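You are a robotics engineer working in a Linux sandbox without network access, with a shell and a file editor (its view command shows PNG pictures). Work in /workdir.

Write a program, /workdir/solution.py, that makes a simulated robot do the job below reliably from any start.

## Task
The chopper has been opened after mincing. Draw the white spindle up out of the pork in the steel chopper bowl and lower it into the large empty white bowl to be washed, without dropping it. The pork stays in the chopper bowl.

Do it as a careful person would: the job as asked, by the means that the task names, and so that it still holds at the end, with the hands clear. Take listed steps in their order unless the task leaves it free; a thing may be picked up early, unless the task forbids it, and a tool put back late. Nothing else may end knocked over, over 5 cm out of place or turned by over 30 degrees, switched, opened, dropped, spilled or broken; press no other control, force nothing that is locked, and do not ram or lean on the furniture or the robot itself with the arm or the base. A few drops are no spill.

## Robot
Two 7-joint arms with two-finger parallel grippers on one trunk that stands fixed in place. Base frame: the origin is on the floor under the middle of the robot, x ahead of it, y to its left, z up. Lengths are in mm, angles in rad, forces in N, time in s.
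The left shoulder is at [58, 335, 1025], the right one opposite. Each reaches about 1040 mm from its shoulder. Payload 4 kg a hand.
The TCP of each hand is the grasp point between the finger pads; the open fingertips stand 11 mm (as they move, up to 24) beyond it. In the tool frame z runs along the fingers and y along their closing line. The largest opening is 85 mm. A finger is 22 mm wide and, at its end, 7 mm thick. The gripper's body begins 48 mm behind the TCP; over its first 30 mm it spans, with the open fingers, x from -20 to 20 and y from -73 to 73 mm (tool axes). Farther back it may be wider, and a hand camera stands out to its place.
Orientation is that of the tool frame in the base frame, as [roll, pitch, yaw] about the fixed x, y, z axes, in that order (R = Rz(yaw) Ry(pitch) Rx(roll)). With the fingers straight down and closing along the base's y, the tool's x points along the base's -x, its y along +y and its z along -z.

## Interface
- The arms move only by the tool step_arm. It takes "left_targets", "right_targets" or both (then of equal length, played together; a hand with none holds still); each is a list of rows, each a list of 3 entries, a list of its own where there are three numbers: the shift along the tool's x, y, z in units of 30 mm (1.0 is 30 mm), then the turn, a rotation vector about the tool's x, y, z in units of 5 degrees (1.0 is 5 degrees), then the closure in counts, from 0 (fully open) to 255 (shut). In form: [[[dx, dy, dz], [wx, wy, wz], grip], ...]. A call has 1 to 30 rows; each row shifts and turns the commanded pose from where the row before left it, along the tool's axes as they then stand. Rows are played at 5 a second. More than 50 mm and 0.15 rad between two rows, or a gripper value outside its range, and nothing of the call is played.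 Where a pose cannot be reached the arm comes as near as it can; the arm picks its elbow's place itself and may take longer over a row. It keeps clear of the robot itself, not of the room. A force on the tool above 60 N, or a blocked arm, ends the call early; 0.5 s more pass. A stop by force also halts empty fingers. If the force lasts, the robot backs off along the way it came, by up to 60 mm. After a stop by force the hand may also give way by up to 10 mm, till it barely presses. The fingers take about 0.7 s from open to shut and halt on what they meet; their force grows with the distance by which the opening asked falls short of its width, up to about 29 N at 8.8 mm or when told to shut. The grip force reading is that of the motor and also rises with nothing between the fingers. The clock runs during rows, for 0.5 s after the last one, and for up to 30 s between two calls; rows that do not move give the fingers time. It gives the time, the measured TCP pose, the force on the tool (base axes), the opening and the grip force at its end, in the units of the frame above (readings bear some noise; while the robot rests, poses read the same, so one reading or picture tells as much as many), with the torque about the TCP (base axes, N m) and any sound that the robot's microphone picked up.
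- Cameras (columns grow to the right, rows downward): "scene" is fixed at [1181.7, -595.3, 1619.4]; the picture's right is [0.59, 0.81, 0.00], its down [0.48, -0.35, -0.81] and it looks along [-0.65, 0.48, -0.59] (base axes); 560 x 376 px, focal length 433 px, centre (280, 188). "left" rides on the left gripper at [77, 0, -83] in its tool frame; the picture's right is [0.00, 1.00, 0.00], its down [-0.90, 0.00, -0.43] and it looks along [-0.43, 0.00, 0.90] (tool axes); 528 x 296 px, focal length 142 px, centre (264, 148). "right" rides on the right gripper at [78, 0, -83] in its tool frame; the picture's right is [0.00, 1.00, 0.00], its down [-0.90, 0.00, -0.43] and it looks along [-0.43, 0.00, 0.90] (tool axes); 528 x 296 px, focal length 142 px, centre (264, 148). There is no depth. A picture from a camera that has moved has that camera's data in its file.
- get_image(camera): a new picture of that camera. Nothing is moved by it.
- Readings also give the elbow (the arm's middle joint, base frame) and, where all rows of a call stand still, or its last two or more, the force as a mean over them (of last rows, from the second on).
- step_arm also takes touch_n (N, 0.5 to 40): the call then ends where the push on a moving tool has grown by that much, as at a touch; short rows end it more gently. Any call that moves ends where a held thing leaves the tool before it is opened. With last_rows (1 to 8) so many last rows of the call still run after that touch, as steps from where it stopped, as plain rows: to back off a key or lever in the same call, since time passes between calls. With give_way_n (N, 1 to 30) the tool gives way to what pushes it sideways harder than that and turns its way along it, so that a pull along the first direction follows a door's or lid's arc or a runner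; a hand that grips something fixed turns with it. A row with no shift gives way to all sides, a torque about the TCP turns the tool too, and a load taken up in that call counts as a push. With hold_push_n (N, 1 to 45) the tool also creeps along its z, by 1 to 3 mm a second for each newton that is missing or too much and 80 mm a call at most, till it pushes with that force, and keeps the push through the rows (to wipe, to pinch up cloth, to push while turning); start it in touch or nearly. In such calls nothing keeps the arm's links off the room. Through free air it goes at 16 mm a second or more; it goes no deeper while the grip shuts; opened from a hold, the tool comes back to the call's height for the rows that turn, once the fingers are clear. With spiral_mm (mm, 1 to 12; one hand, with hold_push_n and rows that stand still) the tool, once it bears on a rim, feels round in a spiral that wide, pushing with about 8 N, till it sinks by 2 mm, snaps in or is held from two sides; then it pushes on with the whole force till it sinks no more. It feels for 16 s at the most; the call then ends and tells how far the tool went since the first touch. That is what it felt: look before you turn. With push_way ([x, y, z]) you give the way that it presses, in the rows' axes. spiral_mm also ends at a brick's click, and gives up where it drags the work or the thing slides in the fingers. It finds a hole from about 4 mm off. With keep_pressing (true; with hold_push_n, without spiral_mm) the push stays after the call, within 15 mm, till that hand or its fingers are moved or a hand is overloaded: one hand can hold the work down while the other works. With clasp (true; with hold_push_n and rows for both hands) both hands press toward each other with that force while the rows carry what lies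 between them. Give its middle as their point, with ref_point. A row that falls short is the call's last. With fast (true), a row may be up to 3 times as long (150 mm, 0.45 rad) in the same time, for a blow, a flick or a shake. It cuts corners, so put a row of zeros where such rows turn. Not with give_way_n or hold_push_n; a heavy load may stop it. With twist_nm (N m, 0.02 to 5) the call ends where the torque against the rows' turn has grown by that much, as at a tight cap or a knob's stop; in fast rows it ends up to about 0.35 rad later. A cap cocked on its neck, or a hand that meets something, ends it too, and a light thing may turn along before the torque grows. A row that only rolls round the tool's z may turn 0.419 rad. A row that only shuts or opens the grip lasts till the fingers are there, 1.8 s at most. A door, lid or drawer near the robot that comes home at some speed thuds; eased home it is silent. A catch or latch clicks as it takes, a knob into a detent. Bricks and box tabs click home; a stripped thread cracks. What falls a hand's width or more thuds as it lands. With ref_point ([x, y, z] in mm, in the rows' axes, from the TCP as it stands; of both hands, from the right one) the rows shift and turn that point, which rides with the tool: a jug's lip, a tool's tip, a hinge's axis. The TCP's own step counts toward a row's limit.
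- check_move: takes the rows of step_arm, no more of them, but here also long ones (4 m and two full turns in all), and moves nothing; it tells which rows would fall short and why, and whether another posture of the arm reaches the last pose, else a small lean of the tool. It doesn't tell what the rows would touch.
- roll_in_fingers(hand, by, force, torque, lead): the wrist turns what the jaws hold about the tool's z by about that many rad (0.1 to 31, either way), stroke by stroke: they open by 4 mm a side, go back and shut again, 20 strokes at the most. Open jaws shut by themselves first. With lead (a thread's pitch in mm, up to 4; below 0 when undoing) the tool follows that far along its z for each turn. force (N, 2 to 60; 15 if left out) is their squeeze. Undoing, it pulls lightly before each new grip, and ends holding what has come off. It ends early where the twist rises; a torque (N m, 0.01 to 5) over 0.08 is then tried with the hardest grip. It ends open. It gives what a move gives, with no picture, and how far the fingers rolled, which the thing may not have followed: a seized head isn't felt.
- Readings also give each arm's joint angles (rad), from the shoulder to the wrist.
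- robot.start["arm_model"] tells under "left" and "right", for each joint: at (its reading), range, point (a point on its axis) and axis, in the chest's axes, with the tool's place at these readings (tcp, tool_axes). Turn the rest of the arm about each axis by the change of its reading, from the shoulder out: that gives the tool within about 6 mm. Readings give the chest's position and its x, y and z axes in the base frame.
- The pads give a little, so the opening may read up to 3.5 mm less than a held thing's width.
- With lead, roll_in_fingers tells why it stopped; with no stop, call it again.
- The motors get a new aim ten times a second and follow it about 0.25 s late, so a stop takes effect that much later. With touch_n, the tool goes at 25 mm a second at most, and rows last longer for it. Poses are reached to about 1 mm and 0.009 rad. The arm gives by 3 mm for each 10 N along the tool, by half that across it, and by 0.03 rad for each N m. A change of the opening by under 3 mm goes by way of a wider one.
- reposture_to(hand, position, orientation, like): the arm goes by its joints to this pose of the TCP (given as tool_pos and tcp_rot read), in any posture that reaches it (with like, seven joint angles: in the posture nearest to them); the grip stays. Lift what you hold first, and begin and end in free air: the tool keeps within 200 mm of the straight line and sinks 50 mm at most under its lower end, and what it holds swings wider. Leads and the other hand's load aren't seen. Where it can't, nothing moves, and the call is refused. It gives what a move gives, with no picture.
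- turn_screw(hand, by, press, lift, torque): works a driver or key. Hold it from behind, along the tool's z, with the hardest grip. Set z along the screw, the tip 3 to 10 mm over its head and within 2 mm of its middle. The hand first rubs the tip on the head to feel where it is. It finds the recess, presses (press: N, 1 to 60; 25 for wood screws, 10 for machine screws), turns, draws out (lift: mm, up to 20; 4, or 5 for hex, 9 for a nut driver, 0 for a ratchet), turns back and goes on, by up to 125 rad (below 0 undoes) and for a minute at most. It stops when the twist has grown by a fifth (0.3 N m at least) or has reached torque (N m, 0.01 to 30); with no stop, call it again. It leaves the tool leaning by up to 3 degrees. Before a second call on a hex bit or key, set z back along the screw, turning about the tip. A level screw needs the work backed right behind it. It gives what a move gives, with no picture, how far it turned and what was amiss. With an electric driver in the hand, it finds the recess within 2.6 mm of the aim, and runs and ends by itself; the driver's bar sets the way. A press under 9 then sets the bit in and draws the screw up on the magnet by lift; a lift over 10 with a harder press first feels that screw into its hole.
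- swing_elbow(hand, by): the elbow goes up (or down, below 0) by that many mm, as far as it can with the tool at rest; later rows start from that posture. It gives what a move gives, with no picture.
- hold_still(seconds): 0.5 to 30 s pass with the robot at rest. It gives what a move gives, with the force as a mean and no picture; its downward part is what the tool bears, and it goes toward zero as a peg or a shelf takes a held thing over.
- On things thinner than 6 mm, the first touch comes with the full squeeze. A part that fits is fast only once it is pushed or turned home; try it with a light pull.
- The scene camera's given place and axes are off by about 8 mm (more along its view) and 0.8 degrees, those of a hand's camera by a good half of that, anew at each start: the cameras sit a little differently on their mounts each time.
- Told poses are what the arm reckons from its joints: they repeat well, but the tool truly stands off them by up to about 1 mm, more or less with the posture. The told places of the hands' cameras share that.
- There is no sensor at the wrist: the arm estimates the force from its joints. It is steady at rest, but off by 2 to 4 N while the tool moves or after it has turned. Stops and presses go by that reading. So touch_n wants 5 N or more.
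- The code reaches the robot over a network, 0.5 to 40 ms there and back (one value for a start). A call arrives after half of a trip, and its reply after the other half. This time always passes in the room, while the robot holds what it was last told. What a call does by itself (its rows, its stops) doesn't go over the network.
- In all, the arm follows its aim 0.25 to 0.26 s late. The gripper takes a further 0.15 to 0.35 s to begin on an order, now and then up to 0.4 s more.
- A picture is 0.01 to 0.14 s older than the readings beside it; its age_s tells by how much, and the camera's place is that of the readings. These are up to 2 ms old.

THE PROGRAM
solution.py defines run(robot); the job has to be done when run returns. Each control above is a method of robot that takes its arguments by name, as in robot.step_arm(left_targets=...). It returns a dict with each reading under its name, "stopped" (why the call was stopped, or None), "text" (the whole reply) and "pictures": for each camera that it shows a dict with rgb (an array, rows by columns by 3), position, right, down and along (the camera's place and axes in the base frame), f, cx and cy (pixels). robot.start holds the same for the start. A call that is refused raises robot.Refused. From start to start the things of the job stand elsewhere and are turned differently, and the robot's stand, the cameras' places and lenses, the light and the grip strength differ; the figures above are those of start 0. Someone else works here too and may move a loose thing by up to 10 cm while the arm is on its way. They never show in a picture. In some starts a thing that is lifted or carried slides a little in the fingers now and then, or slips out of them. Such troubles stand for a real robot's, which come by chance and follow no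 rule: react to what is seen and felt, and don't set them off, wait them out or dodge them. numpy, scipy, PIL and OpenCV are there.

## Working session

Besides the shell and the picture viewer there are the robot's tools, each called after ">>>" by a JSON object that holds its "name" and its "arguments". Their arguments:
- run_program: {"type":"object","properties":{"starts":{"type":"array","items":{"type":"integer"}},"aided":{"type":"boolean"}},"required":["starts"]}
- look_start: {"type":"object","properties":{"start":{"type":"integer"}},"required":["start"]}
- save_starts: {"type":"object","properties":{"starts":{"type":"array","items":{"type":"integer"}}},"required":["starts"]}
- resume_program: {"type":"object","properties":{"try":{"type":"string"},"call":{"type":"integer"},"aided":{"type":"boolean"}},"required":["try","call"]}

Start 0 reads:
time: 0.0
left_tool_pos: [413.4, 199.8, 1127.2]
left_tcp_rot: [-3.141, 0.0, -3.142]
left_wrist_force: [0.0, 0.0, 0.0]
left_torque: [0.0, 0.0, 0.0]
left_width: 85.3
left_gripper_force: 0.2
left_joint angles: [-0.305, 0.232, -0.85, 1.415, 0.175, 1.571, 2.611]
left_elbow: [146.1, 365.0, 1435.0]
right_tool_pos: [338.4, -539.8, 1127.1]
right_tcp_rot: [-3.141, 0.0, -3.142]
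right_wrist_force: [0.0, 0.0, 0.0]
right_torque: [0.0, 0.0, 0.0]
right_width: 85.3
right_gripper_force: 0.0
right_joint angles: [-0.426, 0.077, 0.248, 1.52, -0.019, 1.546, -2.468]
right_elbow: [88.9, -349.1, 1444.1]
chest position: [-0.1, -0.1, 1024.8]
chest axes: [[1.0, -0.0002, 0.0], [0.0002, 1.0, 0.0], [0.0, 0.0, 1.0]]
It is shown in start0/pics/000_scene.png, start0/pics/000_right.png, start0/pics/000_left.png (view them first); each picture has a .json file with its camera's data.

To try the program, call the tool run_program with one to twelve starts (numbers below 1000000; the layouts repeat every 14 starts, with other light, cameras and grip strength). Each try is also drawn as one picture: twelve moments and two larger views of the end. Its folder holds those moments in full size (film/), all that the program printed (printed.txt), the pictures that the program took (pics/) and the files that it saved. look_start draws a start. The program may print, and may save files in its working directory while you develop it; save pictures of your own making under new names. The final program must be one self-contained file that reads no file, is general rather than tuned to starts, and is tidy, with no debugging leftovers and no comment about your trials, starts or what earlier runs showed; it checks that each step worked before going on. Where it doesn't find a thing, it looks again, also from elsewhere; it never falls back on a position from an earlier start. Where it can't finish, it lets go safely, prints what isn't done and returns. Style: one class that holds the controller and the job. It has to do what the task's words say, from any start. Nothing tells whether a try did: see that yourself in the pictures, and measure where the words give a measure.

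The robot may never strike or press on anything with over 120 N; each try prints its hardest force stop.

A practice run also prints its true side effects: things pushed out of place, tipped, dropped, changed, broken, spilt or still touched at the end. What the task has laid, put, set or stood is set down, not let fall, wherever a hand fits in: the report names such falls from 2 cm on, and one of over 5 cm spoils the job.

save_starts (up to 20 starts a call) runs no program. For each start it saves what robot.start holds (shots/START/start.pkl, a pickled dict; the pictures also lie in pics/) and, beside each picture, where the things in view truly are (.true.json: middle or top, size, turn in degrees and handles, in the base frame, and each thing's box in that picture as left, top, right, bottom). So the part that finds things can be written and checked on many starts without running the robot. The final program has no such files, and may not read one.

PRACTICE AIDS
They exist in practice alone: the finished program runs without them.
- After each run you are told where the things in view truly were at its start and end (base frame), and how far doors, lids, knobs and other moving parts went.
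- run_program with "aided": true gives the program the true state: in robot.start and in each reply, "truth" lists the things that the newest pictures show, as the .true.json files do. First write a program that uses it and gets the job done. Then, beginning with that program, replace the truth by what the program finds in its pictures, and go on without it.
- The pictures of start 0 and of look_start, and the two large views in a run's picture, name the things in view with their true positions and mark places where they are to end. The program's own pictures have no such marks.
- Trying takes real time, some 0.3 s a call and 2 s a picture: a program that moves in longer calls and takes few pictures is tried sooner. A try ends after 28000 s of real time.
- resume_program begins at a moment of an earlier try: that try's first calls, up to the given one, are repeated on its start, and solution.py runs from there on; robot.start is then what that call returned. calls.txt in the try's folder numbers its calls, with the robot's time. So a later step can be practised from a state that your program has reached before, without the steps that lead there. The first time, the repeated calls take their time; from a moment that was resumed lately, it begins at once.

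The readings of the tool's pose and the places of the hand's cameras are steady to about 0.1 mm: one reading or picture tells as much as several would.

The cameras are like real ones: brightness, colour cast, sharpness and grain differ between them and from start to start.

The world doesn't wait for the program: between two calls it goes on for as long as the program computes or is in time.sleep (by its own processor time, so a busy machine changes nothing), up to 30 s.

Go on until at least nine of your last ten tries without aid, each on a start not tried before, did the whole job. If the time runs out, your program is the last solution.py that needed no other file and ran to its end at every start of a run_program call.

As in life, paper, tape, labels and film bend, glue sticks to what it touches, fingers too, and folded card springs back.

```bash
cd /workdir; ls -laR . | head -50; cat start0/pics/*.json; nproc; python3 -V
```

```text
.:
total 16
drwxr-xr-x  4 agent agent 4096 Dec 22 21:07 .
drwxr-xr-x 22 root  root  4096 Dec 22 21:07 ..
drwxr-xr-x  2 agent agent 4096 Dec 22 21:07 pics
drwxr-xr-x  3 agent agent 4096 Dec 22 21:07 start0

./pics:
total 8
drwxr-xr-x 2 agent agent 4096 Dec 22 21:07 .
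drwxr-xr-x 4 agent agent 4096 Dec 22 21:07 ..

./start0:
total 12
drwxr-xr-x 3 agent agent 4096 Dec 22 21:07 .
drwxr-xr-x 4 agent agent 4096 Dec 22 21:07 ..
drwxr-xr-x 2 agent agent 4096 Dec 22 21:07 pics

./start0/pics:
total 792
drwxr-xr-x 2 agent agent   4096 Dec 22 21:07 .
drwxr-xr-x 3 agent agent   4096 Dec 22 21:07 ..
-rw-r--r-- 1 agent agent    190 Jan  1  1970 000_left.json
-rw-r--r-- 1 agent agent 235757 Jan  1  1970 000_left.png
-rw-r--r-- 1 agent agent    196 Jan  1  1970 000_right.json
-rw-r--r-- 1 agent agent 221698 Jan  1  1970 000_right.png
-rw-r--r-- 1 agent agent    196 Jan  1  1970 000_scene.json
-rw-r--r-- 1 agent agent 326647 Jan  1  1970 000_scene.png
{"position": [335.9, 200.7, 1210.2], "right": [0.0, 1.0, 0.0005], "down": [0.9032, -0.0002, 0.4293], "along": [0.4293, 0.0004, -0.9032], "f": 142.5, "cx": 264.0, "cy": 148.0, "age_s": 0.025}{"position": [262.0, -539.5, 1210.2], "right": [-0.0001, 1.0, -0.0001], "down": [0.9029, 0.0001, 0.4298], "along": [0.4298, -0.0001, -0.9029], "f": 142.5, "cx": 264.0, "cy": 148.0, "age_s": 0.029}{"position": [1181.7, -595.3, 1619.4], "right": [0.5895, 0.8078, 0.0], "down": [0.4765, -0.3477, -0.8075], "along": [-0.6523, 0.476, -0.5898], "f": 432.9, "cx": 280.0, "cy": 188.0, "age_s": 0.026}2
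Python 3.13.15
```

View /workdir/start0/pics/000_scene.png

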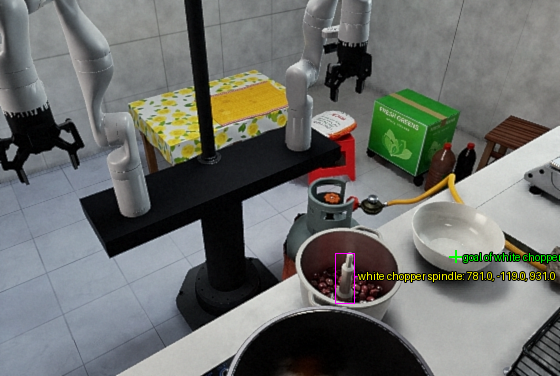

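View /workdir/start0/pics/000_right.png

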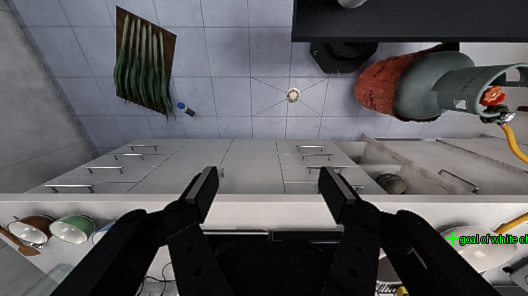

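View /workdir/start0/pics/000_left.png

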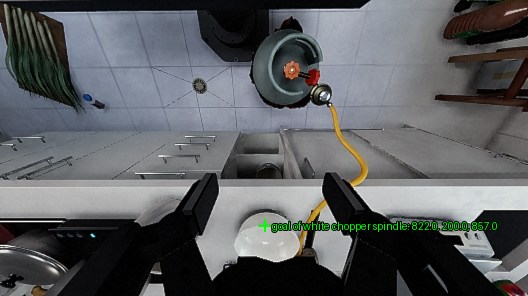

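>>> {"name": "save_starts", "arguments": {"starts": [0,1,2,3,4,5,6,7,8,9,10,11,12,13,14,15,16,17,18,19]}}

```text
shots/0: start.pkl, pics/000_scene.true.json, pics/000_right.true.json, pics/000_left.true.json
shots/1: start.pkl, pics/000_scene.true.json, pics/000_right.true.json, pics/000_left.true.json
shots/2: start.pkl, pics/000_scene.true.json, pics/000_right.true.json, pics/000_left.true.json
shots/3: start.pkl, pics/000_scene.true.json, pics/000_right.true.json, pics/000_left.true.json
shots/4: start.pkl, pics/000_scene.true.json, pics/000_right.true.json, pics/000_left.true.json
shots/5: start.pkl, pics/000_scene.true.json, pics/000_right.true.json, pics/000_left.true.json
shots/6: start.pkl, pics/000_scene.true.json, pics/000_right.true.json, pics/000_left.true.json
shots/7: start.pkl, pics/000_scene.true.json, pics/000_right.true.json, pics/000_left.true.json
shots/8: start.pkl, pics/000_scene.true.json, pics/000_right.true.json, pics/000_left.true.json
shots/9: start.pkl, pics/000_scene.true.json, pics/000_right.true.json, pics/000_left.true.json
shots/10: start.pkl, pics/000_scene.true.json, pics/000_right.true.json, pics/000_left.true.json
shots/11: start.pkl, pics/000_scene.true.json, pics/000_right.true.json, pics/000_left.true.json
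shots/12: start.pkl, pics/000_scene.true.json, pics/000_right.true.json, pics/000_left.true.json
shots/13: start.pkl, pics/000_scene.true.json, pics/000_right.true.json, pics/000_left.true.json
shots/14: start.pkl, pics/000_scene.true.json, pics/000_right.true.json, pics/000_left.true.json
shots/15: start.pkl, pics/000_scene.true.json, pics/000_right.true.json, pics/000_left.true.json
shots/16: start.pkl, pics/000_scene.true.json, pics/000_right.true.json, pics/000_left.true.json
shots/17: start.pkl, pics/000_scene.true.json, pics/000_right.true.json, pics/000_left.true.json
shots/18: start.pkl, pics/000_scene.true.json, pics/000_right.true.json, pics/000_left.true.json
shots/19: start.pkl, pics/000_scene.true.json, pics/000_right.true.json, pics/000_left.true.json
```

```bash
cd /workdir; ls shots/0/pics; cat shots/0/pics/*.true.json; python3 -c "
import pickle
d=pickle.load(open('shots/0/start.pkl','rb'))
for k,v in d.items():
    if k!='pictures': print(k,v)
for k,v in d['pictures'].items(): print(k,{a:(b if a!='rgb' else b.shape) for a,b in v.items()})
"; for i in $(seq 0 19); do echo $i; cat shots/$i/pics/000_scene.true.json; echo; done
```

```text
000_left.json
000_left.png
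000_left.true.json
000_right.json
000_right.png
000_right.true.json
000_scene.json
000_scene.png
000_scene.true.json
{"time_s": 0.0, "things": [{"name": "white chopper spindle", "centre": [781.0, -119.0, 931.0], "size": [38.0, 38.0, 154.0], "yaw": -90.0, "tilt": 0, "foot_top_z": [854.0, 1008.0]}, {"name": "mince bowl", "top": [822.0, 200.0, 857.0], "size": [85.0, 85.0], "yaw": 171.0}]}{"time_s": 0.0, "things": [{"name": "white chopper spindle", "centre": [781.0, -119.0, 931.0], "size": [38.0, 38.0, 154.0], "yaw": -90.0, "tilt": 0, "foot_top_z": [854.0, 1008.0]}, {"name": "mince bowl", "top": [822.0, 200.0, 857.0], "size": [85.0, 85.0], "yaw": 171.0}]}{"time_s": 0.0, "things": [{"name": "white chopper spindle", "centre": [781.0, -119.0, 931.0], "size": [38.0, 38.0, 154.0], "yaw": -90.0, "tilt": 0, "foot_top_z": [854.0, 1008.0], "box": [335, 253, 354, 303]}, {"name": "mince bowl", "top": [822.0, 200.0, 857.0], "size": [85.0, 85.0], "yaw": 171.0}]}stopped None
text time: 0.0
left_tool_pos: [413.4, 199.8, 1127.2]
left_tcp_rot: [-3.141, 0.0, -3.142]
left_wrist_force: [0.0, 0.0, 0.0]
left_torque: [0.0, 0.0, 0.0]
left_width: 85.3
left_gripper_force: 0.2
left_joint angles: [-0.305, 0.232, -0.85, 1.415, 0.175, 1.571, 2.611]
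left_elbow: [146.1, 365.0, 1435.0]
right_tool_pos: [338.4, -539.8, 1127.1]
right_tcp_rot: [-3.141, 0.0, -3.142]
right_wrist_force: [0.0, 0.0, 0.0]
right_torque: [0.0, 0.0, 0.0]
right_width: 85.3
right_gripper_force: 0.0
right_joint angles: [-0.426, 0.077, 0.248, 1.52, -0.019, 1.546, -2.468]
right_elbow: [88.9, -349.1, 1444.1]
chest position: [-0.1, -0.1, 1024.8]
chest axes: [[1.0, -0.0002, 0.0], [0.0002, 1.0, 0.0], [0.0, 0.0, 1.0]]
time 0.0
left_tool_pos [413.4, 199.8, 1127.2]
left_tcp_rot [-3.141, 0.0, -3.142]
left_wrist_force [0.0, 0.0, 0.0]
left_torque [0.0, 0.0, 0.0]
left_width 85.3
left_gripper_force 0.2
left_joint angles [-0.305, 0.232, -0.85, 1.415, 0.175, 1.571, 2.611]
left_elbow [146.1, 365.0, 1435.0]
right_tool_pos [338.4, -539.8, 1127.1]
right_tcp_rot [-3.141, 0.0, -3.142]
right_wrist_force [0.0, 0.0, 0.0]
right_torque [0.0, 0.0, 0.0]
right_width 85.3
right_gripper_force 0.0
right_joint angles [-0.426, 0.077, 0.248, 1.52, -0.019, 1.546, -2.468]
right_elbow [88.9, -349.1, 1444.1]
chest position [-0.1, -0.1, 1024.8]
chest axes [[1.0, -0.0002, 0.0], [0.0002, 1.0, 0.0], [0.0, 0.0, 1.0]]
arm_model {'left': {'at': [-0.30578, 0.23265, -0.85067, 1.41511, 0.17401, 1.57132, 2.61049], 'range': [[-3.05433, 3.05433], [-2.19911, 2.19911], [-3.05433, 3.05433], [0.03491, 2.53073], [-3.05433, 3.05433], [-2.04204, 2.04204], [-3.05433, 3.05433]], 'point': [[60.0, 330.0, -128.4], [58.4, 335.1, 0.0], [102.7, 355.8, 204.7], [145.8, 365.0, 410.5], [322.3, 254.0, 411.8], [413.6, 200.2, 411.9], [413.5, 200.0, 244.4]], 'axis': [[0.0, 0.0, -1.0], [-0.3011, 0.9536, 0.0], [0.2198, 0.0694, 0.9731], [0.4989, 0.8491, -0.1733], [0.8622, -0.5065, 0.0007], [0.5065, 0.8622, -0.0002], [0.0, -0.0002, -1.0]], 'slides': [False, False, False, False, False, False, False], 'tcp': [413.5, 200.0, 102.4],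 'tool_axes': [[-1.0, 0.0, 0.0], [0.0, 1.0, -0.0002], [0.0, -0.0002, -1.0]]}, 'right': {'at': [-0.42586, 0.07732, 0.24714, 1.51948, -0.01885, 1.54671, -2.46859], 'range': [[-3.05433, 3.05433], [-2.19911, 2.19911], [-3.05433, 3.05433], [0.03491, 2.53073], [-3.05433, 3.05433], [-2.04204, 2.04204], [-3.05433, 3.05433]], 'point': [[60.0, -330.0, -128.4], [57.8, -334.9, 0.0], [70.0, -347.4, 209.7], [88.7, -349.2, 419.4], [255.7, -474.0, 414.3], [338.6, -539.9, 411.8], [338.7, -539.8, 244.3]], 'axis': [[0.0, 0.0, 1.0], [0.4131, 0.9107, 0.0], [-0.0704, 0.0319, -0.997], [0.6227, 0.7822, -0.0189], [-0.7818, 0.623, 0.0237], [0.6232, 0.7821, 0.0], [-0.0002, 0.0002, 1.0]], 'slides': [False, False, False, False, False, False, False], 'tcp': [338.8, -539.8, 102.3], 'tool_axes': [[-1.0, -0.0001, -0.0002], [-0.0001, 1.0, -0.0002], [0.0002, -0.0002, -1.0]]}}
scene {'position': array([1181.7, -595.3, 1619.4]), 'right': array([0.5895, 0.8078, 0.    ]), 'down': array([ 0.4765, -0.3477, -0.8075]), 'along': array([-0.6523,  0.476 , -0.5898]), 'f': 432.9, 'cx': 280.0, 'cy': 188.0, 'age_s': 0.026, 'rgb': (376, 560, 3)}
right {'position': array([ 262. , -539.5, 1210.2]), 'right': array([-1.e-04,  1.e+00, -1.e-04]), 'down': array([9.029e-01, 1.000e-04, 4.298e-01]), 'along': array([ 4.298e-01, -1.000e-04, -9.029e-01]), 'f': 142.5, 'cx': 264.0, 'cy': 148.0, 'age_s': 0.029, 'rgb': (296, 528, 3)}
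left {'position': array([ 335.9,  200.7, 1210.2]), 'right': array([0.e+00, 1.e+00, 5.e-04]), 'down': array([ 9.032e-01, -2.000e-04,  4.293e-01]), 'along': array([ 4.293e-01,  4.000e-04, -9.032e-01]), 'f': 142.5, 'cx': 264.0, 'cy': 148.0, 'age_s': 0.025, 'rgb': (296, 528, 3)}
0
{"time_s": 0.0, "things": [{"name": "white chopper spindle", "centre": [781.0, -119.0, 931.0], "size": [38.0, 38.0, 154.0], "yaw": -90.0, "tilt": 0, "foot_top_z": [854.0, 1008.0], "box": [335, 253, 354, 303]}, {"name": "mince bowl", "top": [822.0, 200.0, 857.0], "size": [85.0, 85.0], "yaw": 171.0}]}
1
{"time_s": 0.0, "things": [{"name": "white chopper spindle", "centre": [781.0, -69.0, 931.0], "size": [38.0, 38.0, 154.0], "yaw": -90.0, "tilt": 0, "foot_top_z": [854.0, 1008.0], "box": [131, 151, 152, 200]}, {"name": "mince bowl", "top": [793.0, 261.0, 857.0], "size": [85.0, 85.0], "yaw": -176.0}, {"name": "steel chopper bowl", "centre": [781.0, -69.0, 916.0], "size": [261.0, 211.0, 131.0], "yaw": -66.0, "tilt": 0, "foot_top_z": [850.0, 981.0], "box": [74, 134, 203, 249]}]}
2
{"time_s": 0.0, "things": [{"name": "white chopper spindle", "centre": [781.0, -119.0, 931.0], "size": [38.0, 38.0, 154.0], "yaw": -90.0, "tilt": 0, "foot_top_z": [854.0, 1008.0], "box": [151, 168, 170, 210]}, {"name": "mince bowl", "top": [763.0, 214.0, 857.0], "size": [85.0, 85.0], "yaw": 91.0}, {"name": "steel chopper bowl", "centre": [781.0, -119.0, 916.0], "size": [261.0, 211.0, 131.0], "yaw": -66.0, "tilt": 0, "foot_top_z": [850.0, 981.0], "box": [109, 146, 205, 239]}]}
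3
{"time_s": 0.0, "things": [{"name": "white chopper spindle", "centre": [781.0, -119.0, 931.0], "size": [38.0, 38.0, 154.0], "yaw": -90.0, "tilt": 0, "foot_top_z": [854.0, 1008.0], "box": [167, 195, 185, 238]}, {"name": "mince bowl", "top": [786.0, 179.0, 857.0], "size": [85.0, 85.0], "yaw": 177.0}]}
4
{"time_s": 0.0, "things": [{"name": "white chopper spindle", "centre": [781.0, -119.0, 931.0], "size": [38.0, 38.0, 154.0], "yaw": -90.0, "tilt": 0, "foot_top_z": [854.0, 1008.0], "box": [141, 177, 162, 226]}, {"name": "mince bowl", "top": [780.0, 215.0, 857.0], "size": [85.0, 85.0], "yaw": 177.0}]}
5
{"time_s": 0.0, "things": [{"name": "white chopper spindle", "centre": [781.0, -119.0, 931.0], "size": [38.0, 38.0, 154.0], "yaw": -90.0, "tilt": 0, "foot_top_z": [854.0, 1008.0], "box": [158, 221, 183, 265]}, {"name": "mince bowl", "top": [775.0, 175.0, 857.0], "size": [85.0, 85.0], "yaw": -2.0}]}
6
{"time_s": 0.0, "things": [{"name": "white chopper spindle", "centre": [781.0, -119.0, 931.0], "size": [38.0, 38.0, 154.0], "yaw": -90.0, "tilt": 0, "foot_top_z": [854.0, 1008.0], "box": [185, 245, 206, 280]}, {"name": "mince bowl", "top": [758.0, 188.0, 857.0], "size": [85.0, 85.0], "yaw": -81.0}]}
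7
{"time_s": 0.0, "things": [{"name": "white chopper spindle", "centre": [781.0, -119.0, 931.0], "size": [38.0, 38.0, 154.0], "yaw": -90.0, "tilt": 0, "foot_top_z": [854.0, 1008.0], "box": [128, 151, 160, 201]}, {"name": "mince bowl", "top": [765.0, 165.0, 857.0], "size": [85.0, 85.0], "yaw": 90.0}]}
8
{"time_s": 0.0, "things": [{"name": "white chopper spindle", "centre": [831.0, -169.0, 931.0], "size": [38.0, 38.0, 154.0], "yaw": -90.0, "tilt": 0, "foot_top_z": [854.0, 1008.0], "box": [139, 183, 162, 227]}, {"name": "mince bowl", "top": [892.0, 128.0, 857.0], "size": [85.0, 85.0], "yaw": 178.0}]}
9
{"time_s": 0.0, "things": [{"name": "white chopper spindle", "centre": [781.0, -119.0, 931.0], "size": [38.0, 38.0, 154.0], "yaw": -90.0, "tilt": 0, "foot_top_z": [854.0, 1008.0], "box": [196, 223, 211, 260]}, {"name": "mince bowl", "top": [849.0, 202.0, 857.0], "size": [85.0, 85.0], "yaw": 179.0}]}
10
{"time_s": 0.0, "things": [{"name": "white chopper spindle", "centre": [831.0, -69.0, 931.0], "size": [38.0, 38.0, 154.0], "yaw": -90.0, "tilt": 0, "foot_top_z": [854.0, 1008.0], "box": [112, 119, 140, 174]}, {"name": "mince bowl", "top": [807.0, 239.0, 857.0], "size": [85.0, 85.0], "yaw": -96.0}]}
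11
{"time_s": 0.0, "things": [{"name": "white chopper spindle", "centre": [781.0, -119.0, 931.0], "size": [38.0, 38.0, 154.0], "yaw": -90.0, "tilt": 0, "foot_top_z": [854.0, 1008.0], "box": [141, 148, 165, 195]}, {"name": "mince bowl", "top": [786.0, 197.0, 857.0], "size": [85.0, 85.0], "yaw": -78.0}, {"name": "large white bowl", "centre": [786.0, 197.0, 893.0], "size": [210.0, 205.0, 86.0], "yaw": -78.0, "tilt": 0, "foot_top_z": [850.0, 936.0], "box": [132, 248, 262, 370]}]}
12
{"time_s": 0.0, "things": [{"name": "white chopper spindle", "centre": [831.0, -69.0, 931.0], "size": [38.0, 38.0, 154.0], "yaw": -90.0, "tilt": 0, "foot_top_z": [854.0, 1008.0], "box": [181, 157, 201, 202]}, {"name": "mince bowl", "top": [991.0, 232.0, 857.0], "size": [85.0, 85.0], "yaw": 179.0}, {"name": "steel chopper bowl", "centre": [831.0, -69.0, 916.0], "size": [261.0, 211.0, 131.0], "yaw": -66.0, "tilt": 0, "foot_top_z": [850.0, 981.0], "box": [136, 134, 237, 231]}]}
13
{"time_s": 0.0, "things": [{"name": "white chopper spindle", "centre": [781.0, -119.0, 931.0], "size": [38.0, 38.0, 154.0], "yaw": -90.0, "tilt": 0, "foot_top_z": [854.0, 1008.0], "box": [172, 203, 190, 247]}, {"name": "mince bowl", "top": [835.0, 198.0, 857.0], "size": [85.0, 85.0], "yaw": 171.0}]}
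14
{"time_s": 0.0, "things": [{"name": "white chopper spindle", "centre": [781.0, -119.0, 931.0], "size": [38.0, 38.0, 154.0], "yaw": -90.0, "tilt": 0, "foot_top_z": [854.0, 1008.0], "box": [171, 205, 191, 247]}, {"name": "mince bowl", "top": [822.0, 200.0, 857.0], "size": [85.0, 85.0], "yaw": 171.0}]}
15
{"time_s": 0.0, "things": [{"name": "white chopper spindle", "centre": [781.0, -69.0, 931.0], "size": [38.0, 38.0, 154.0], "yaw": -90.0, "tilt": 0, "foot_top_z": [854.0, 1008.0], "box": [196, 242, 214, 272]}, {"name": "mince bowl", "top": [793.0, 261.0, 857.0], "size": [85.0, 85.0], "yaw": -176.0}]}
16
{"time_s": 0.0, "things": [{"name": "white chopper spindle", "centre": [781.0, -119.0, 931.0], "size": [38.0, 38.0, 154.0], "yaw": -90.0, "tilt": 0, "foot_top_z": [854.0, 1008.0], "box": [141, 117, 166, 166]}, {"name": "mince bowl", "top": [763.0, 214.0, 857.0], "size": [85.0, 85.0], "yaw": 91.0}]}
17
{"time_s": 0.0, "things": [{"name": "white chopper spindle", "centre": [781.0, -119.0, 931.0], "size": [38.0, 38.0, 154.0], "yaw": -90.0, "tilt": 0, "foot_top_z": [854.0, 1008.0], "box": [203, 241, 222, 287]}, {"name": "mince bowl", "top": [786.0, 179.0, 857.0], "size": [85.0, 85.0], "yaw": 177.0}]}
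18
{"time_s": 0.0, "things": [{"name": "white chopper spindle", "centre": [781.0, -119.0, 931.0], "size": [38.0, 38.0, 154.0], "yaw": -90.0, "tilt": 0, "foot_top_z": [854.0, 1008.0], "box": [321, 274, 339, 326]}, {"name": "mince bowl", "top": [780.0, 215.0, 857.0], "size": [85.0, 85.0], "yaw": 177.0}, {"name": "large white bowl", "centre": [780.0, 215.0, 893.0], "size": [210.0, 205.0, 86.0], "yaw": 177.0, "tilt": 0, "foot_top_z": [850.0, 936.0], "box": [412, 213, 508, 292]}]}
19
{"time_s": 0.0, "things": [{"name": "white chopper spindle", "centre": [781.0, -119.0, 931.0], "size": [38.0, 38.0, 154.0], "yaw": -90.0, "tilt": 0, "foot_top_z": [854.0, 1008.0], "box": [147, 214, 171, 267]}, {"name": "mince bowl", "top": [775.0, 175.0, 857.0], "size": [85.0, 85.0], "yaw": -2.0}]}
```

```bash
cd /workdir; mkdir -p w; cat > w/mont.py <<'E'
import pickle,sys,numpy as np
from PIL import Image, ImageDraw
def mont(ims,cols,out,labels=None):
    w=max(i.width for i in ims);h=max(i.height for i in ims)
    rows=(len(ims)+cols-1)//cols
    M=Image.new('RGB',(w*cols,h*rows))
    for k,i in enumerate(ims):
        M.paste(i,((k%cols)*w,(k//cols)*h))
        if labels: ImageDraw.Draw(M).text(((k%cols)*w+3,(k//cols)*h+3),str(labels[k]),fill=(255,255,0))
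    M.save(out)
if __name__=='__main__':
    for n,rg in enumerate([range(0,9),range(9,20)]):
        ims=[Image.fromarray(pickle.load(open(f'shots/{i}/start.pkl','rb'))['pictures']['scene']['rgb']) for i in rg]
        mont(ims,3,f'w/m{n}.png',list(rg))
    for i in range(20):
        d=pickle.load(open(f'shots/{i}/start.pkl','rb'))
        p=d['pictures']['scene']
        print(i,p['position'],p['along'],p['f'],d['left_tool_pos'],d['right_tool_pos'],d['chest position'],d['left_tcp_rot'],d['pictures']['left']['f'])
E
python3 w/mont.py
```

```text
0 [1181.7 -595.3 1619.4] [-0.6523  0.476  -0.5898] 432.9 [413.4, 199.8, 1127.2] [338.4, -539.8, 1127.1] [-0.1, -0.1, 1024.8] [-3.141, 0.0, -3.142] 142.5
1 [ 991.4  620.4 1469.8] [-0.4771 -0.6187 -0.6241] 458.4 [391.2, 242.3, 1183.9] [441.7, -127.9, 1127.2] [0.0, 0.0, 1024.7] [3.138, 0.0, -3.141] 142.5
2 [1017.2  712.5 1859.8] [-0.3885 -0.5393 -0.7471] 516.5 [310.6, 212.2, 1223.6] [433.9, -151.2, 1126.7] [-0.1, 0.1, 1024.7] [3.141, 0.0, 3.14] 142.5
3 [1159.8  663.9 1799. ] [-0.4949 -0.539  -0.6816] 516.5 [341.0, 158.7, 1203.2] [355.4, -123.6, 1182.2] [-0.1, -0.1, 1024.8] [-3.14, 0.0, 3.141] 142.5
4 [1105.9  481.4 1448.6] [-0.6112 -0.5321 -0.5858] 442.6 [335.0, 170.9, 1207.8] [355.2, -122.2, 1156.0] [-0.1, 0.1, 1024.9] [-3.14, 0.0, -3.14] 142.5
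5 [ 966.4  323.  1662.1] [-0.4826 -0.3714 -0.7932] 390.0 [335.3, 170.6, 1198.6] [348.4, -142.3, 1194.2] [-0.2, 0.0, 1024.9] [-3.142, 0.0, 3.14] 142.5
6 [ 993.4  262.4 1751.3] [-0.5154 -0.3128 -0.7978] 358.0 [339.5, 161.9, 1202.9] [340.4, -539.7, 1179.3] [-0.2, -0.3, 1024.7] [-3.141, 0.0, 3.141] 142.5
7 [ 701.5  454.6 1685.5] [-0.1894 -0.5094 -0.8394] 474.6 [341.3, 158.2, 1203.2] [363.3, -95.8, 1167.0] [-0.2, 0.0, 1024.8] [-3.141, 0.0, 3.141] 142.5
8 [ 972.6  495.  1610. ] [-0.4377 -0.5414 -0.7179] 408.9 [327.7, 184.9, 1183.5] [344.9, -149.4, 1182.9] [-0.1, 0.1, 1024.7] [-3.142, 0.0, 3.142] 142.5
9 [1264.5  421.7 2017.3] [-0.5419 -0.3361 -0.7703] 461.3 [339.0, 162.8, 1199.9] [341.0, -538.5, 1198.0] [0.0, -0.1, 1024.9] [-3.142, 0.0, 3.142] 142.5
10 [ 653.3  608.9 1620.7] [-0.0807 -0.6136 -0.7855] 516.5 [375.7, 265.8, 1188.1] [455.4, -593.8, 1126.9] [-0.1, 0.1, 1024.6] [-3.14, 0.0, -3.138] 142.5
11 [ 823.4  568.2 1585.4] [-0.2902 -0.6233 -0.7261] 437.2 [408.4, 211.1, 1127.0] [358.1, -115.7, 1162.0] [0.0, -0.0, 1024.9] [3.141, 0.0, -3.142] 142.5
12 [ 955.9  586.6 1675.9] [-0.3064 -0.5388 -0.7847] 424.2 [396.5, 233.3, 1159.6] [440.8, -130.3, 1127.4] [0.1, 0.1, 1024.8] [3.14, 0.0, 3.141] 142.5
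13 [1371.   444.8 1823.2] [-0.636  -0.3381 -0.6937] 516.5 [327.2, 185.2, 1190.6] [350.8, -138.4, 1189.4] [-0.2, 0.1, 1024.8] [3.142, -0.001, 3.138] 142.5
14 [1040.3  428.6 1634. ] [-0.5245 -0.4613 -0.7156] 367.7 [339.7, 162.2, 1182.6] [339.3, -539.2, 1126.8] [-0.1, 0.1, 1024.9] [-3.141, 0.003, -3.141] 142.5
15 [ 953.6  301.2 1828.9] [-0.4323 -0.2922 -0.8531] 357.4 [370.2, 273.1, 1160.2] [460.5, -585.0, 1127.4] [-0.1, -0.0, 1024.7] [3.142, 0.0, 3.141] 142.5
16 [ 676.   564.5 1623.2] [-0.1333 -0.6111 -0.7802] 470.5 [400.0, 226.9, 1166.9] [362.4, -101.4, 1151.5] [0.0, 0.1, 1024.7] [3.14, 0.002, -3.142] 142.5
17 [1168.3  203.9 1663.7] [-0.6486 -0.2663 -0.7131] 382.0 [336.8, 167.5, 1211.0] [337.8, -543.0, 1195.5] [0.2, 0.0, 1024.8] [-3.142, 0.0, 3.14] 142.5
18 [1202.1 -423.9 1677. ] [-0.6729  0.3139 -0.6698] 430.4 [406.1, 216.9, 1126.9] [344.3, -533.6, 1176.3] [-0.1, 0.2, 1024.8] [-3.141, 0.0, 3.141] 142.5
19 [1142.6  327.5 1498.5] [-0.6822 -0.3722 -0.6293] 408.2 [398.3, 230.1, 1127.0] [353.0, -130.0, 1192.1] [-0.1, 0.1, 1024.8] [-3.14, 0.0, -3.14] 142.5
```

View /workdir/w/m0.png

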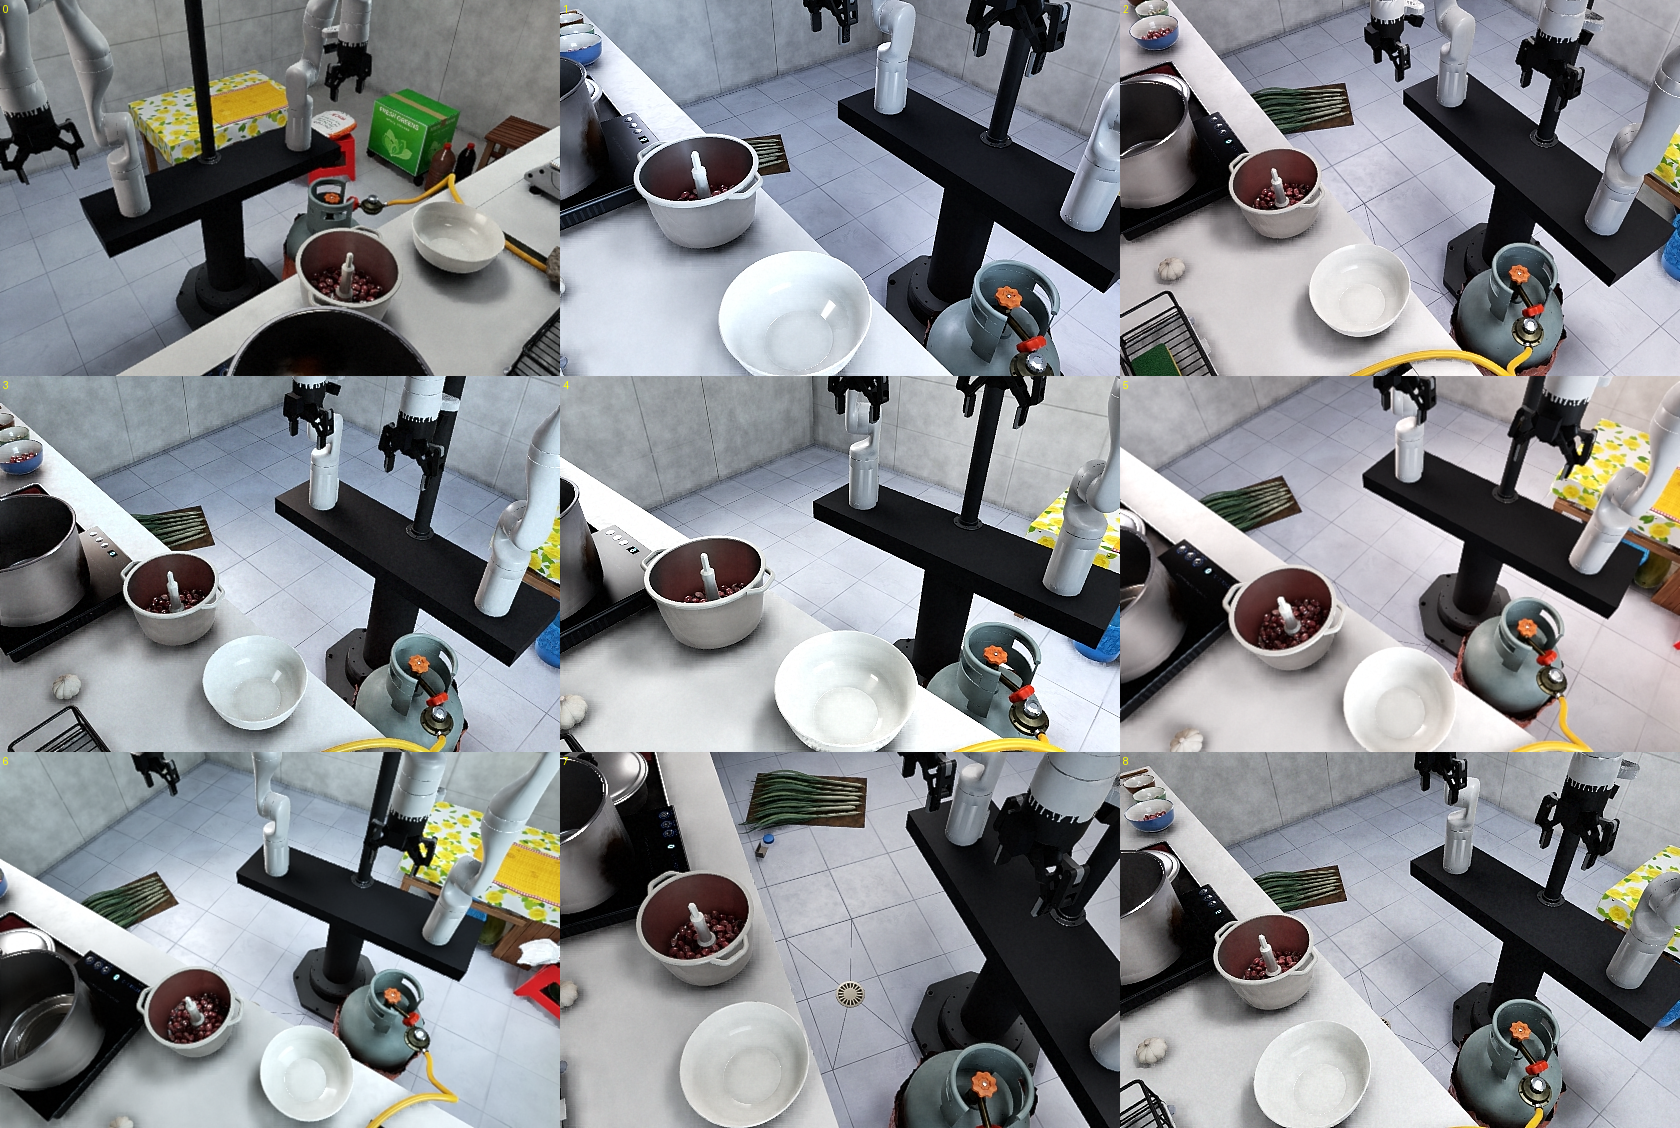

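View /workdir/w/m1.png

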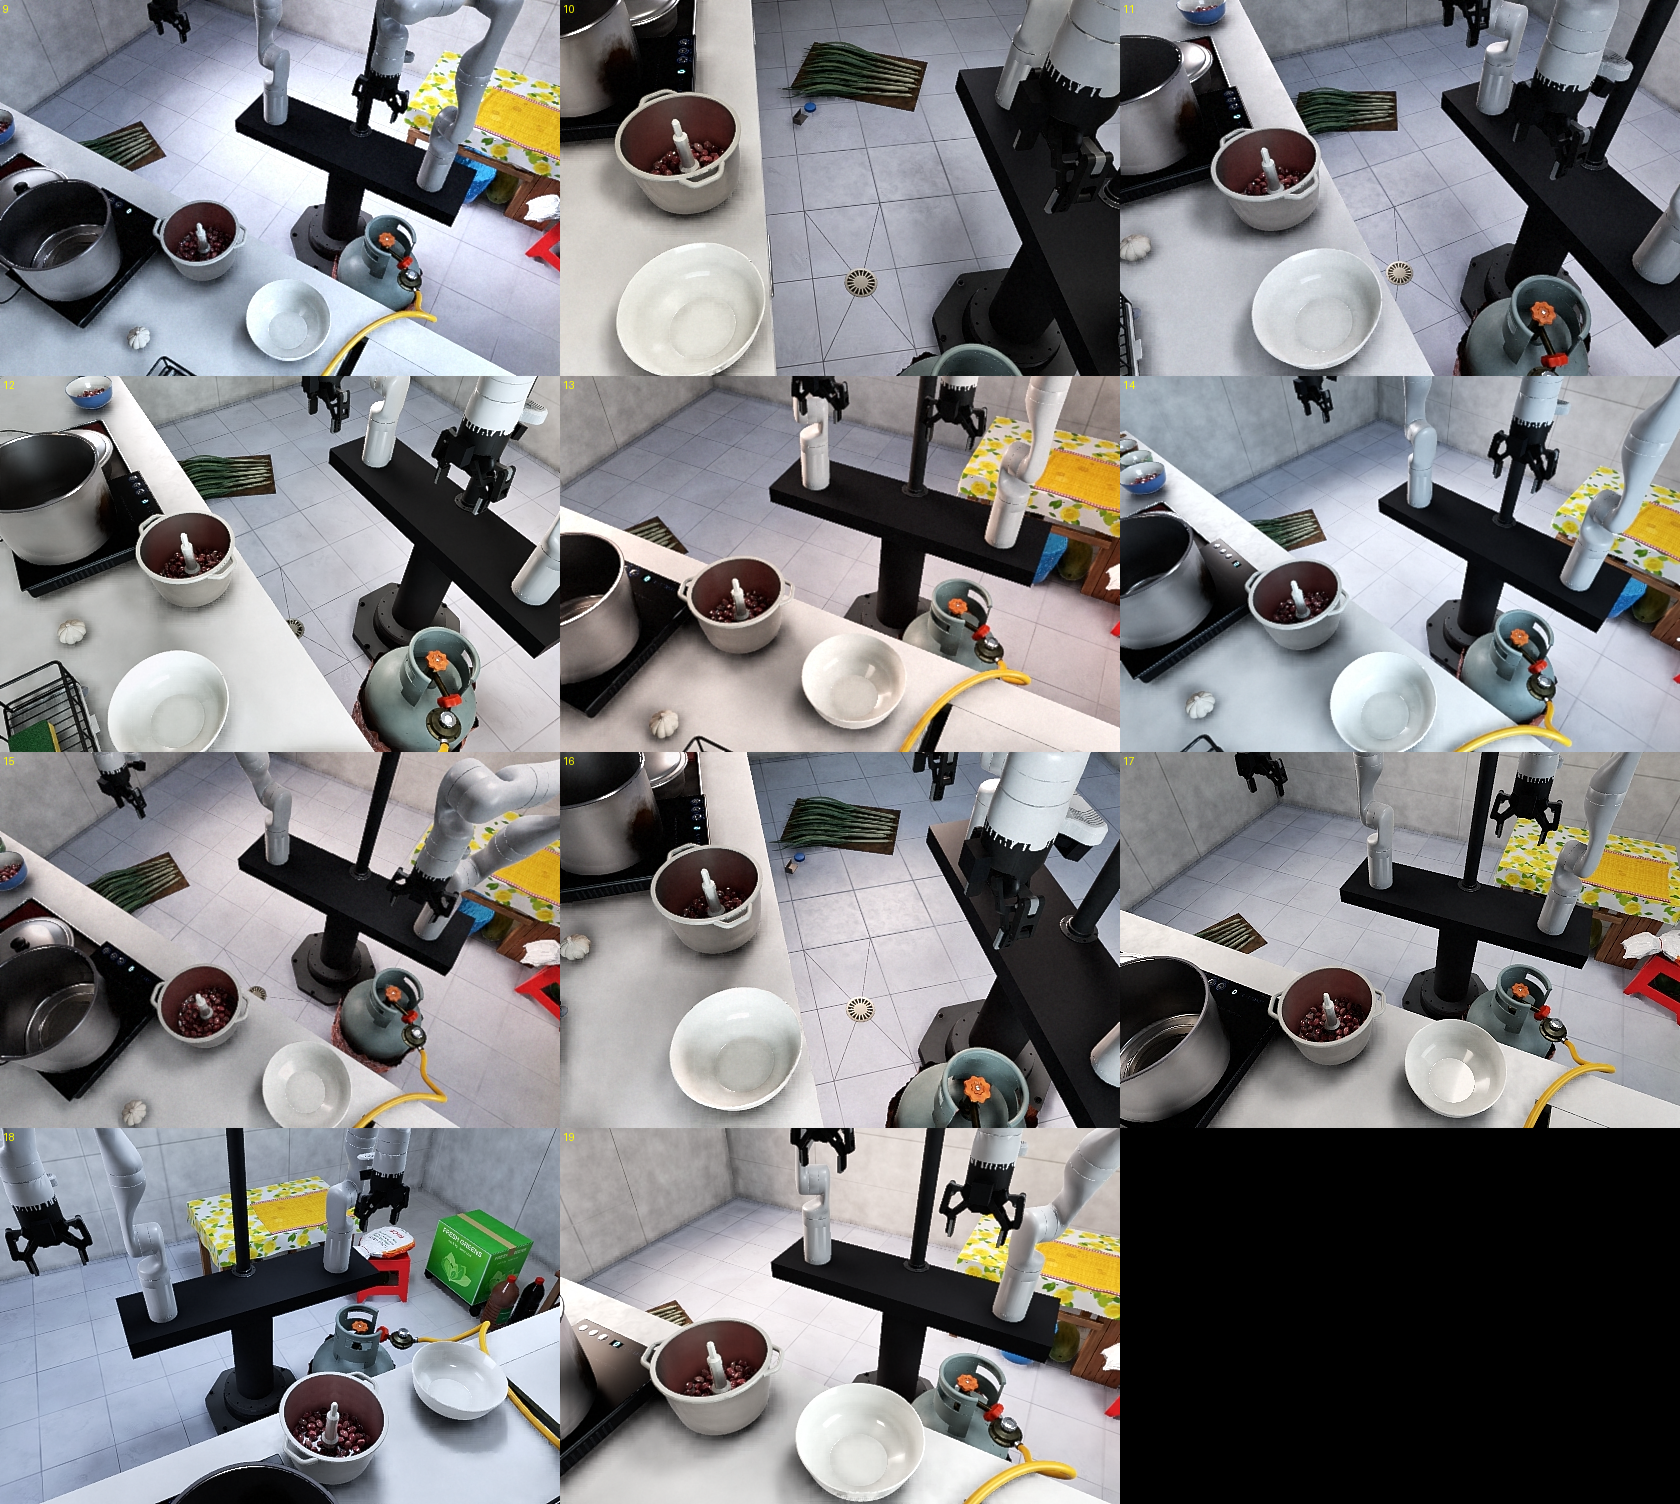

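```bash
cd /workdir; cat > w/z.py <<'E'
import pickle,json,numpy as np
from PIL import Image
import sys; sys.path.insert(0,'w')
from mont import mont
ims=[]
for i in [0,1,4,10,19,18]:
    d=pickle.load(open(f'shots/{i}/start.pkl','rb'))
    t=json.load(open(f'shots/{i}/pics/000_scene.true.json'))['things'][0]['box']
    cx,cy=(t[0]+t[2])//2,(t[1]+t[3])//2+10
    ims.append(Image.fromarray(d['pictures']['scene']['rgb']).crop((cx-70,cy-70,cx+70,cy+70)).resize((560,560),Image.BICUBIC))
mont(ims,3,'w/z.png')
E
python3 w/z.py
```

```text
(no output)
```

View /workdir/w/z.png

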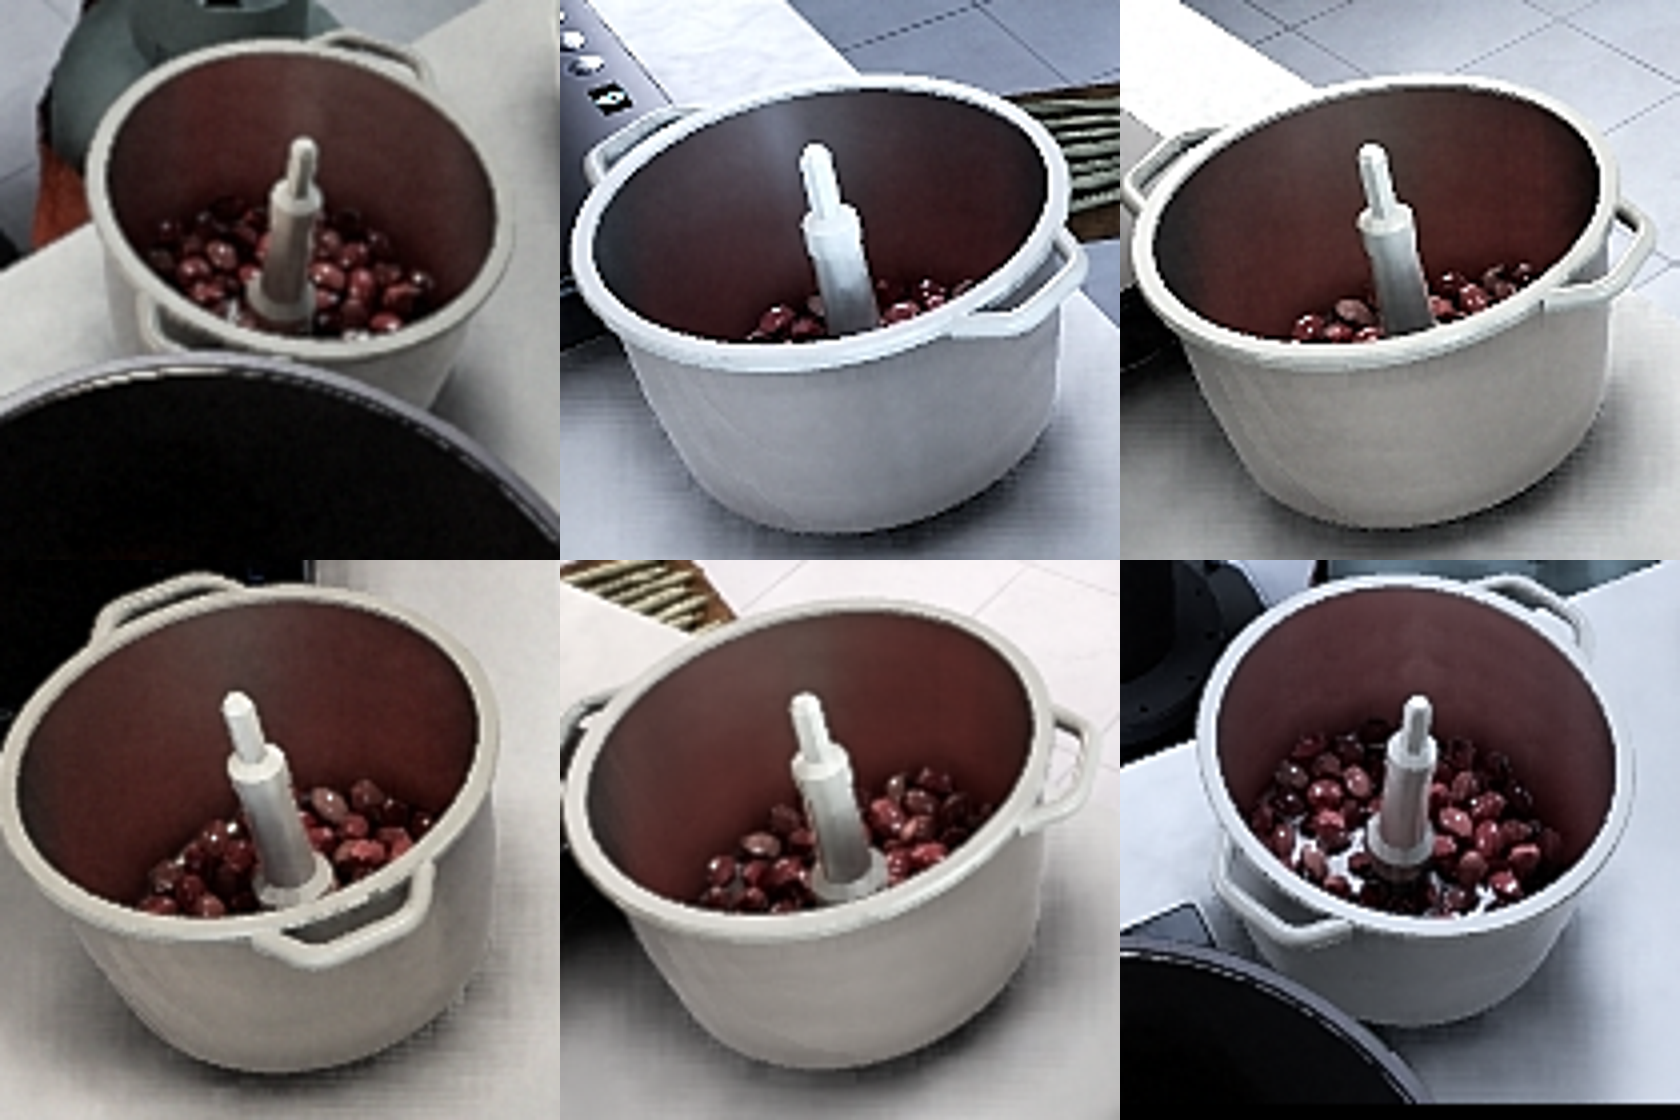

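```bash
cd /workdir; cat > solution.py <<'E'
import numpy as np, pickle
from scipy.spatial.transform import Rotation as Rot

def frame(az, tilt):
    z=np.array([np.sin(tilt)*np.cos(az),np.sin(tilt)*np.sin(az),-np.cos(tilt)])
    x=np.array([np.cos(tilt)*np.cos(az),np.cos(tilt)*np.sin(az),np.sin(tilt)])
    return np.column_stack([x,np.cross(z,x),z])

class Job:
    def __init__(s,robot):
        s.r=robot; s.s=robot.start; s.grip={'left':0,'right':0}; s.log=[]; s.truth={}
        s.note(robot.start,'start')
    def note(s,r,tag):
        s.s=r
        for t in r.get('truth',[]) if isinstance(r.get('truth',[]),list) else r['truth']['things']: s.truth[t['name']]=t
        s.log.append((tag,r))
        print(tag,r['time'],r['left_tool_pos'],r['left_wrist_force'],r['left_torque'],r['left_width'],r['left_gripper_force'],r['stopped'],list(r.get('pictures',{})),s.truth.get('white chopper spindle'))
    def pose(s,h):
        return np.array(s.s[h+'_tool_pos']),Rot.from_euler('xyz',s.s[h+'_tcp_rot']).as_matrix()
    def move(s,h,p,R,step=40,tag='',**kw):
        p0,R0=s.pose(h)
        w=Rot.from_matrix(R0.T@R).as_rotvec()
        n=int(max(1,np.ceil(np.linalg.norm(p-p0)/step),np.ceil(np.linalg.norm(w)/0.13)))
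        rows=[]
        for i in range(n):
            Ri=R0@Rot.from_rotvec(w*i/n).as_matrix()
            rows.append([(Ri.T@(p-p0)/n/30).tolist(),(w/n/np.radians(5)).tolist(),s.grip[h]])
        for i in range(0,n,30):
            s.note(s.r.step_arm(**{h+'_targets':rows[i:i+30]},**kw),tag)
            if s.s['stopped']: break
        print('   err',np.round(s.pose(h)[0]-p,1),np.round(Rot.from_matrix(s.pose(h)[1].T@R).as_rotvec(),3),s.s[h+'_joint angles'])
    def setgrip(s,h,g):
        s.grip[h]=g
        s.note(s.r.step_arm(**{h+'_targets':[[[0,0,0],[0,0,0],g]]*3}),'grip')
    def run(s):
        print(s.s['truth'])
        sp=np.array(s.truth['white chopper spindle']['centre']); b=np.array(s.truth['mince bowl']['top'])
        p,R=s.pose('right'); s.move('right',np.array([380,-450,1200.]),R,tag='park')
        p,R=s.pose('left')
        s.move('left',np.array([450,200,1200.]),frame(-np.pi/2,0),tag='roll')
        az=np.arctan2(sp[1]-335,sp[0]-58)
        R=frame(az,np.radians(60))
        s.move('left',np.array([680,50,1200.]),frame(-0.3,np.radians(45)),tag='survey')
        print(s.s['text'])
        g=np.array([sp[0],sp[1],990])
        s.move('left',g-R[:,2]*60+[0,0,80],R,tag='pre0')
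        sp=np.array(s.truth['white chopper spindle']['centre']);g=np.array([sp[0],sp[1],992])
        s.move('left',g-R[:,2]*60,R,tag='pre1')
        s.move('left',g,R,step=15,tag='at')
        s.setgrip('left',255)
        s.move('left',g+[0,0,20],R,step=4,tag='lift')
        s.move('left',g+[0,0,60],R,step=8,tag='lift')
        s.move('left',g+[0,0,160],R,step=15,tag='lift')
        s.note(s.r.hold_still(seconds=1),'hold')
        b=np.array(s.truth['mince bowl']['top'])
        az=np.arctan2(b[1]-335,b[0]-58)
        R=frame(az,np.radians(60))
        s.move('left',np.array([b[0],b[1],1152]),R,step=25,tag='carry')
        b=np.array(s.truth['mince bowl']['top'])
        s.move('left',np.array([b[0],b[1],1020]),R,step=20,tag='lower')
        s.move('left',np.array([b[0],b[1],985]),R,step=2,tag='touch',touch_n=5)
        print(s.s['text'])
        s.note(s.r.hold_still(seconds=1),'hold')
        s.setgrip('left',100)
        p,R=s.pose('left')
        s.move('left',p-R[:,2]*80,R,step=15,tag='back')
        s.move('left',p-R[:,2]*120+[0,0,80],R,step=25,tag='back')
        pickle.dump(s.log,open('log.pkl','wb'))
def run(robot): Job(robot).run()
E
```

```text
(no output)
```

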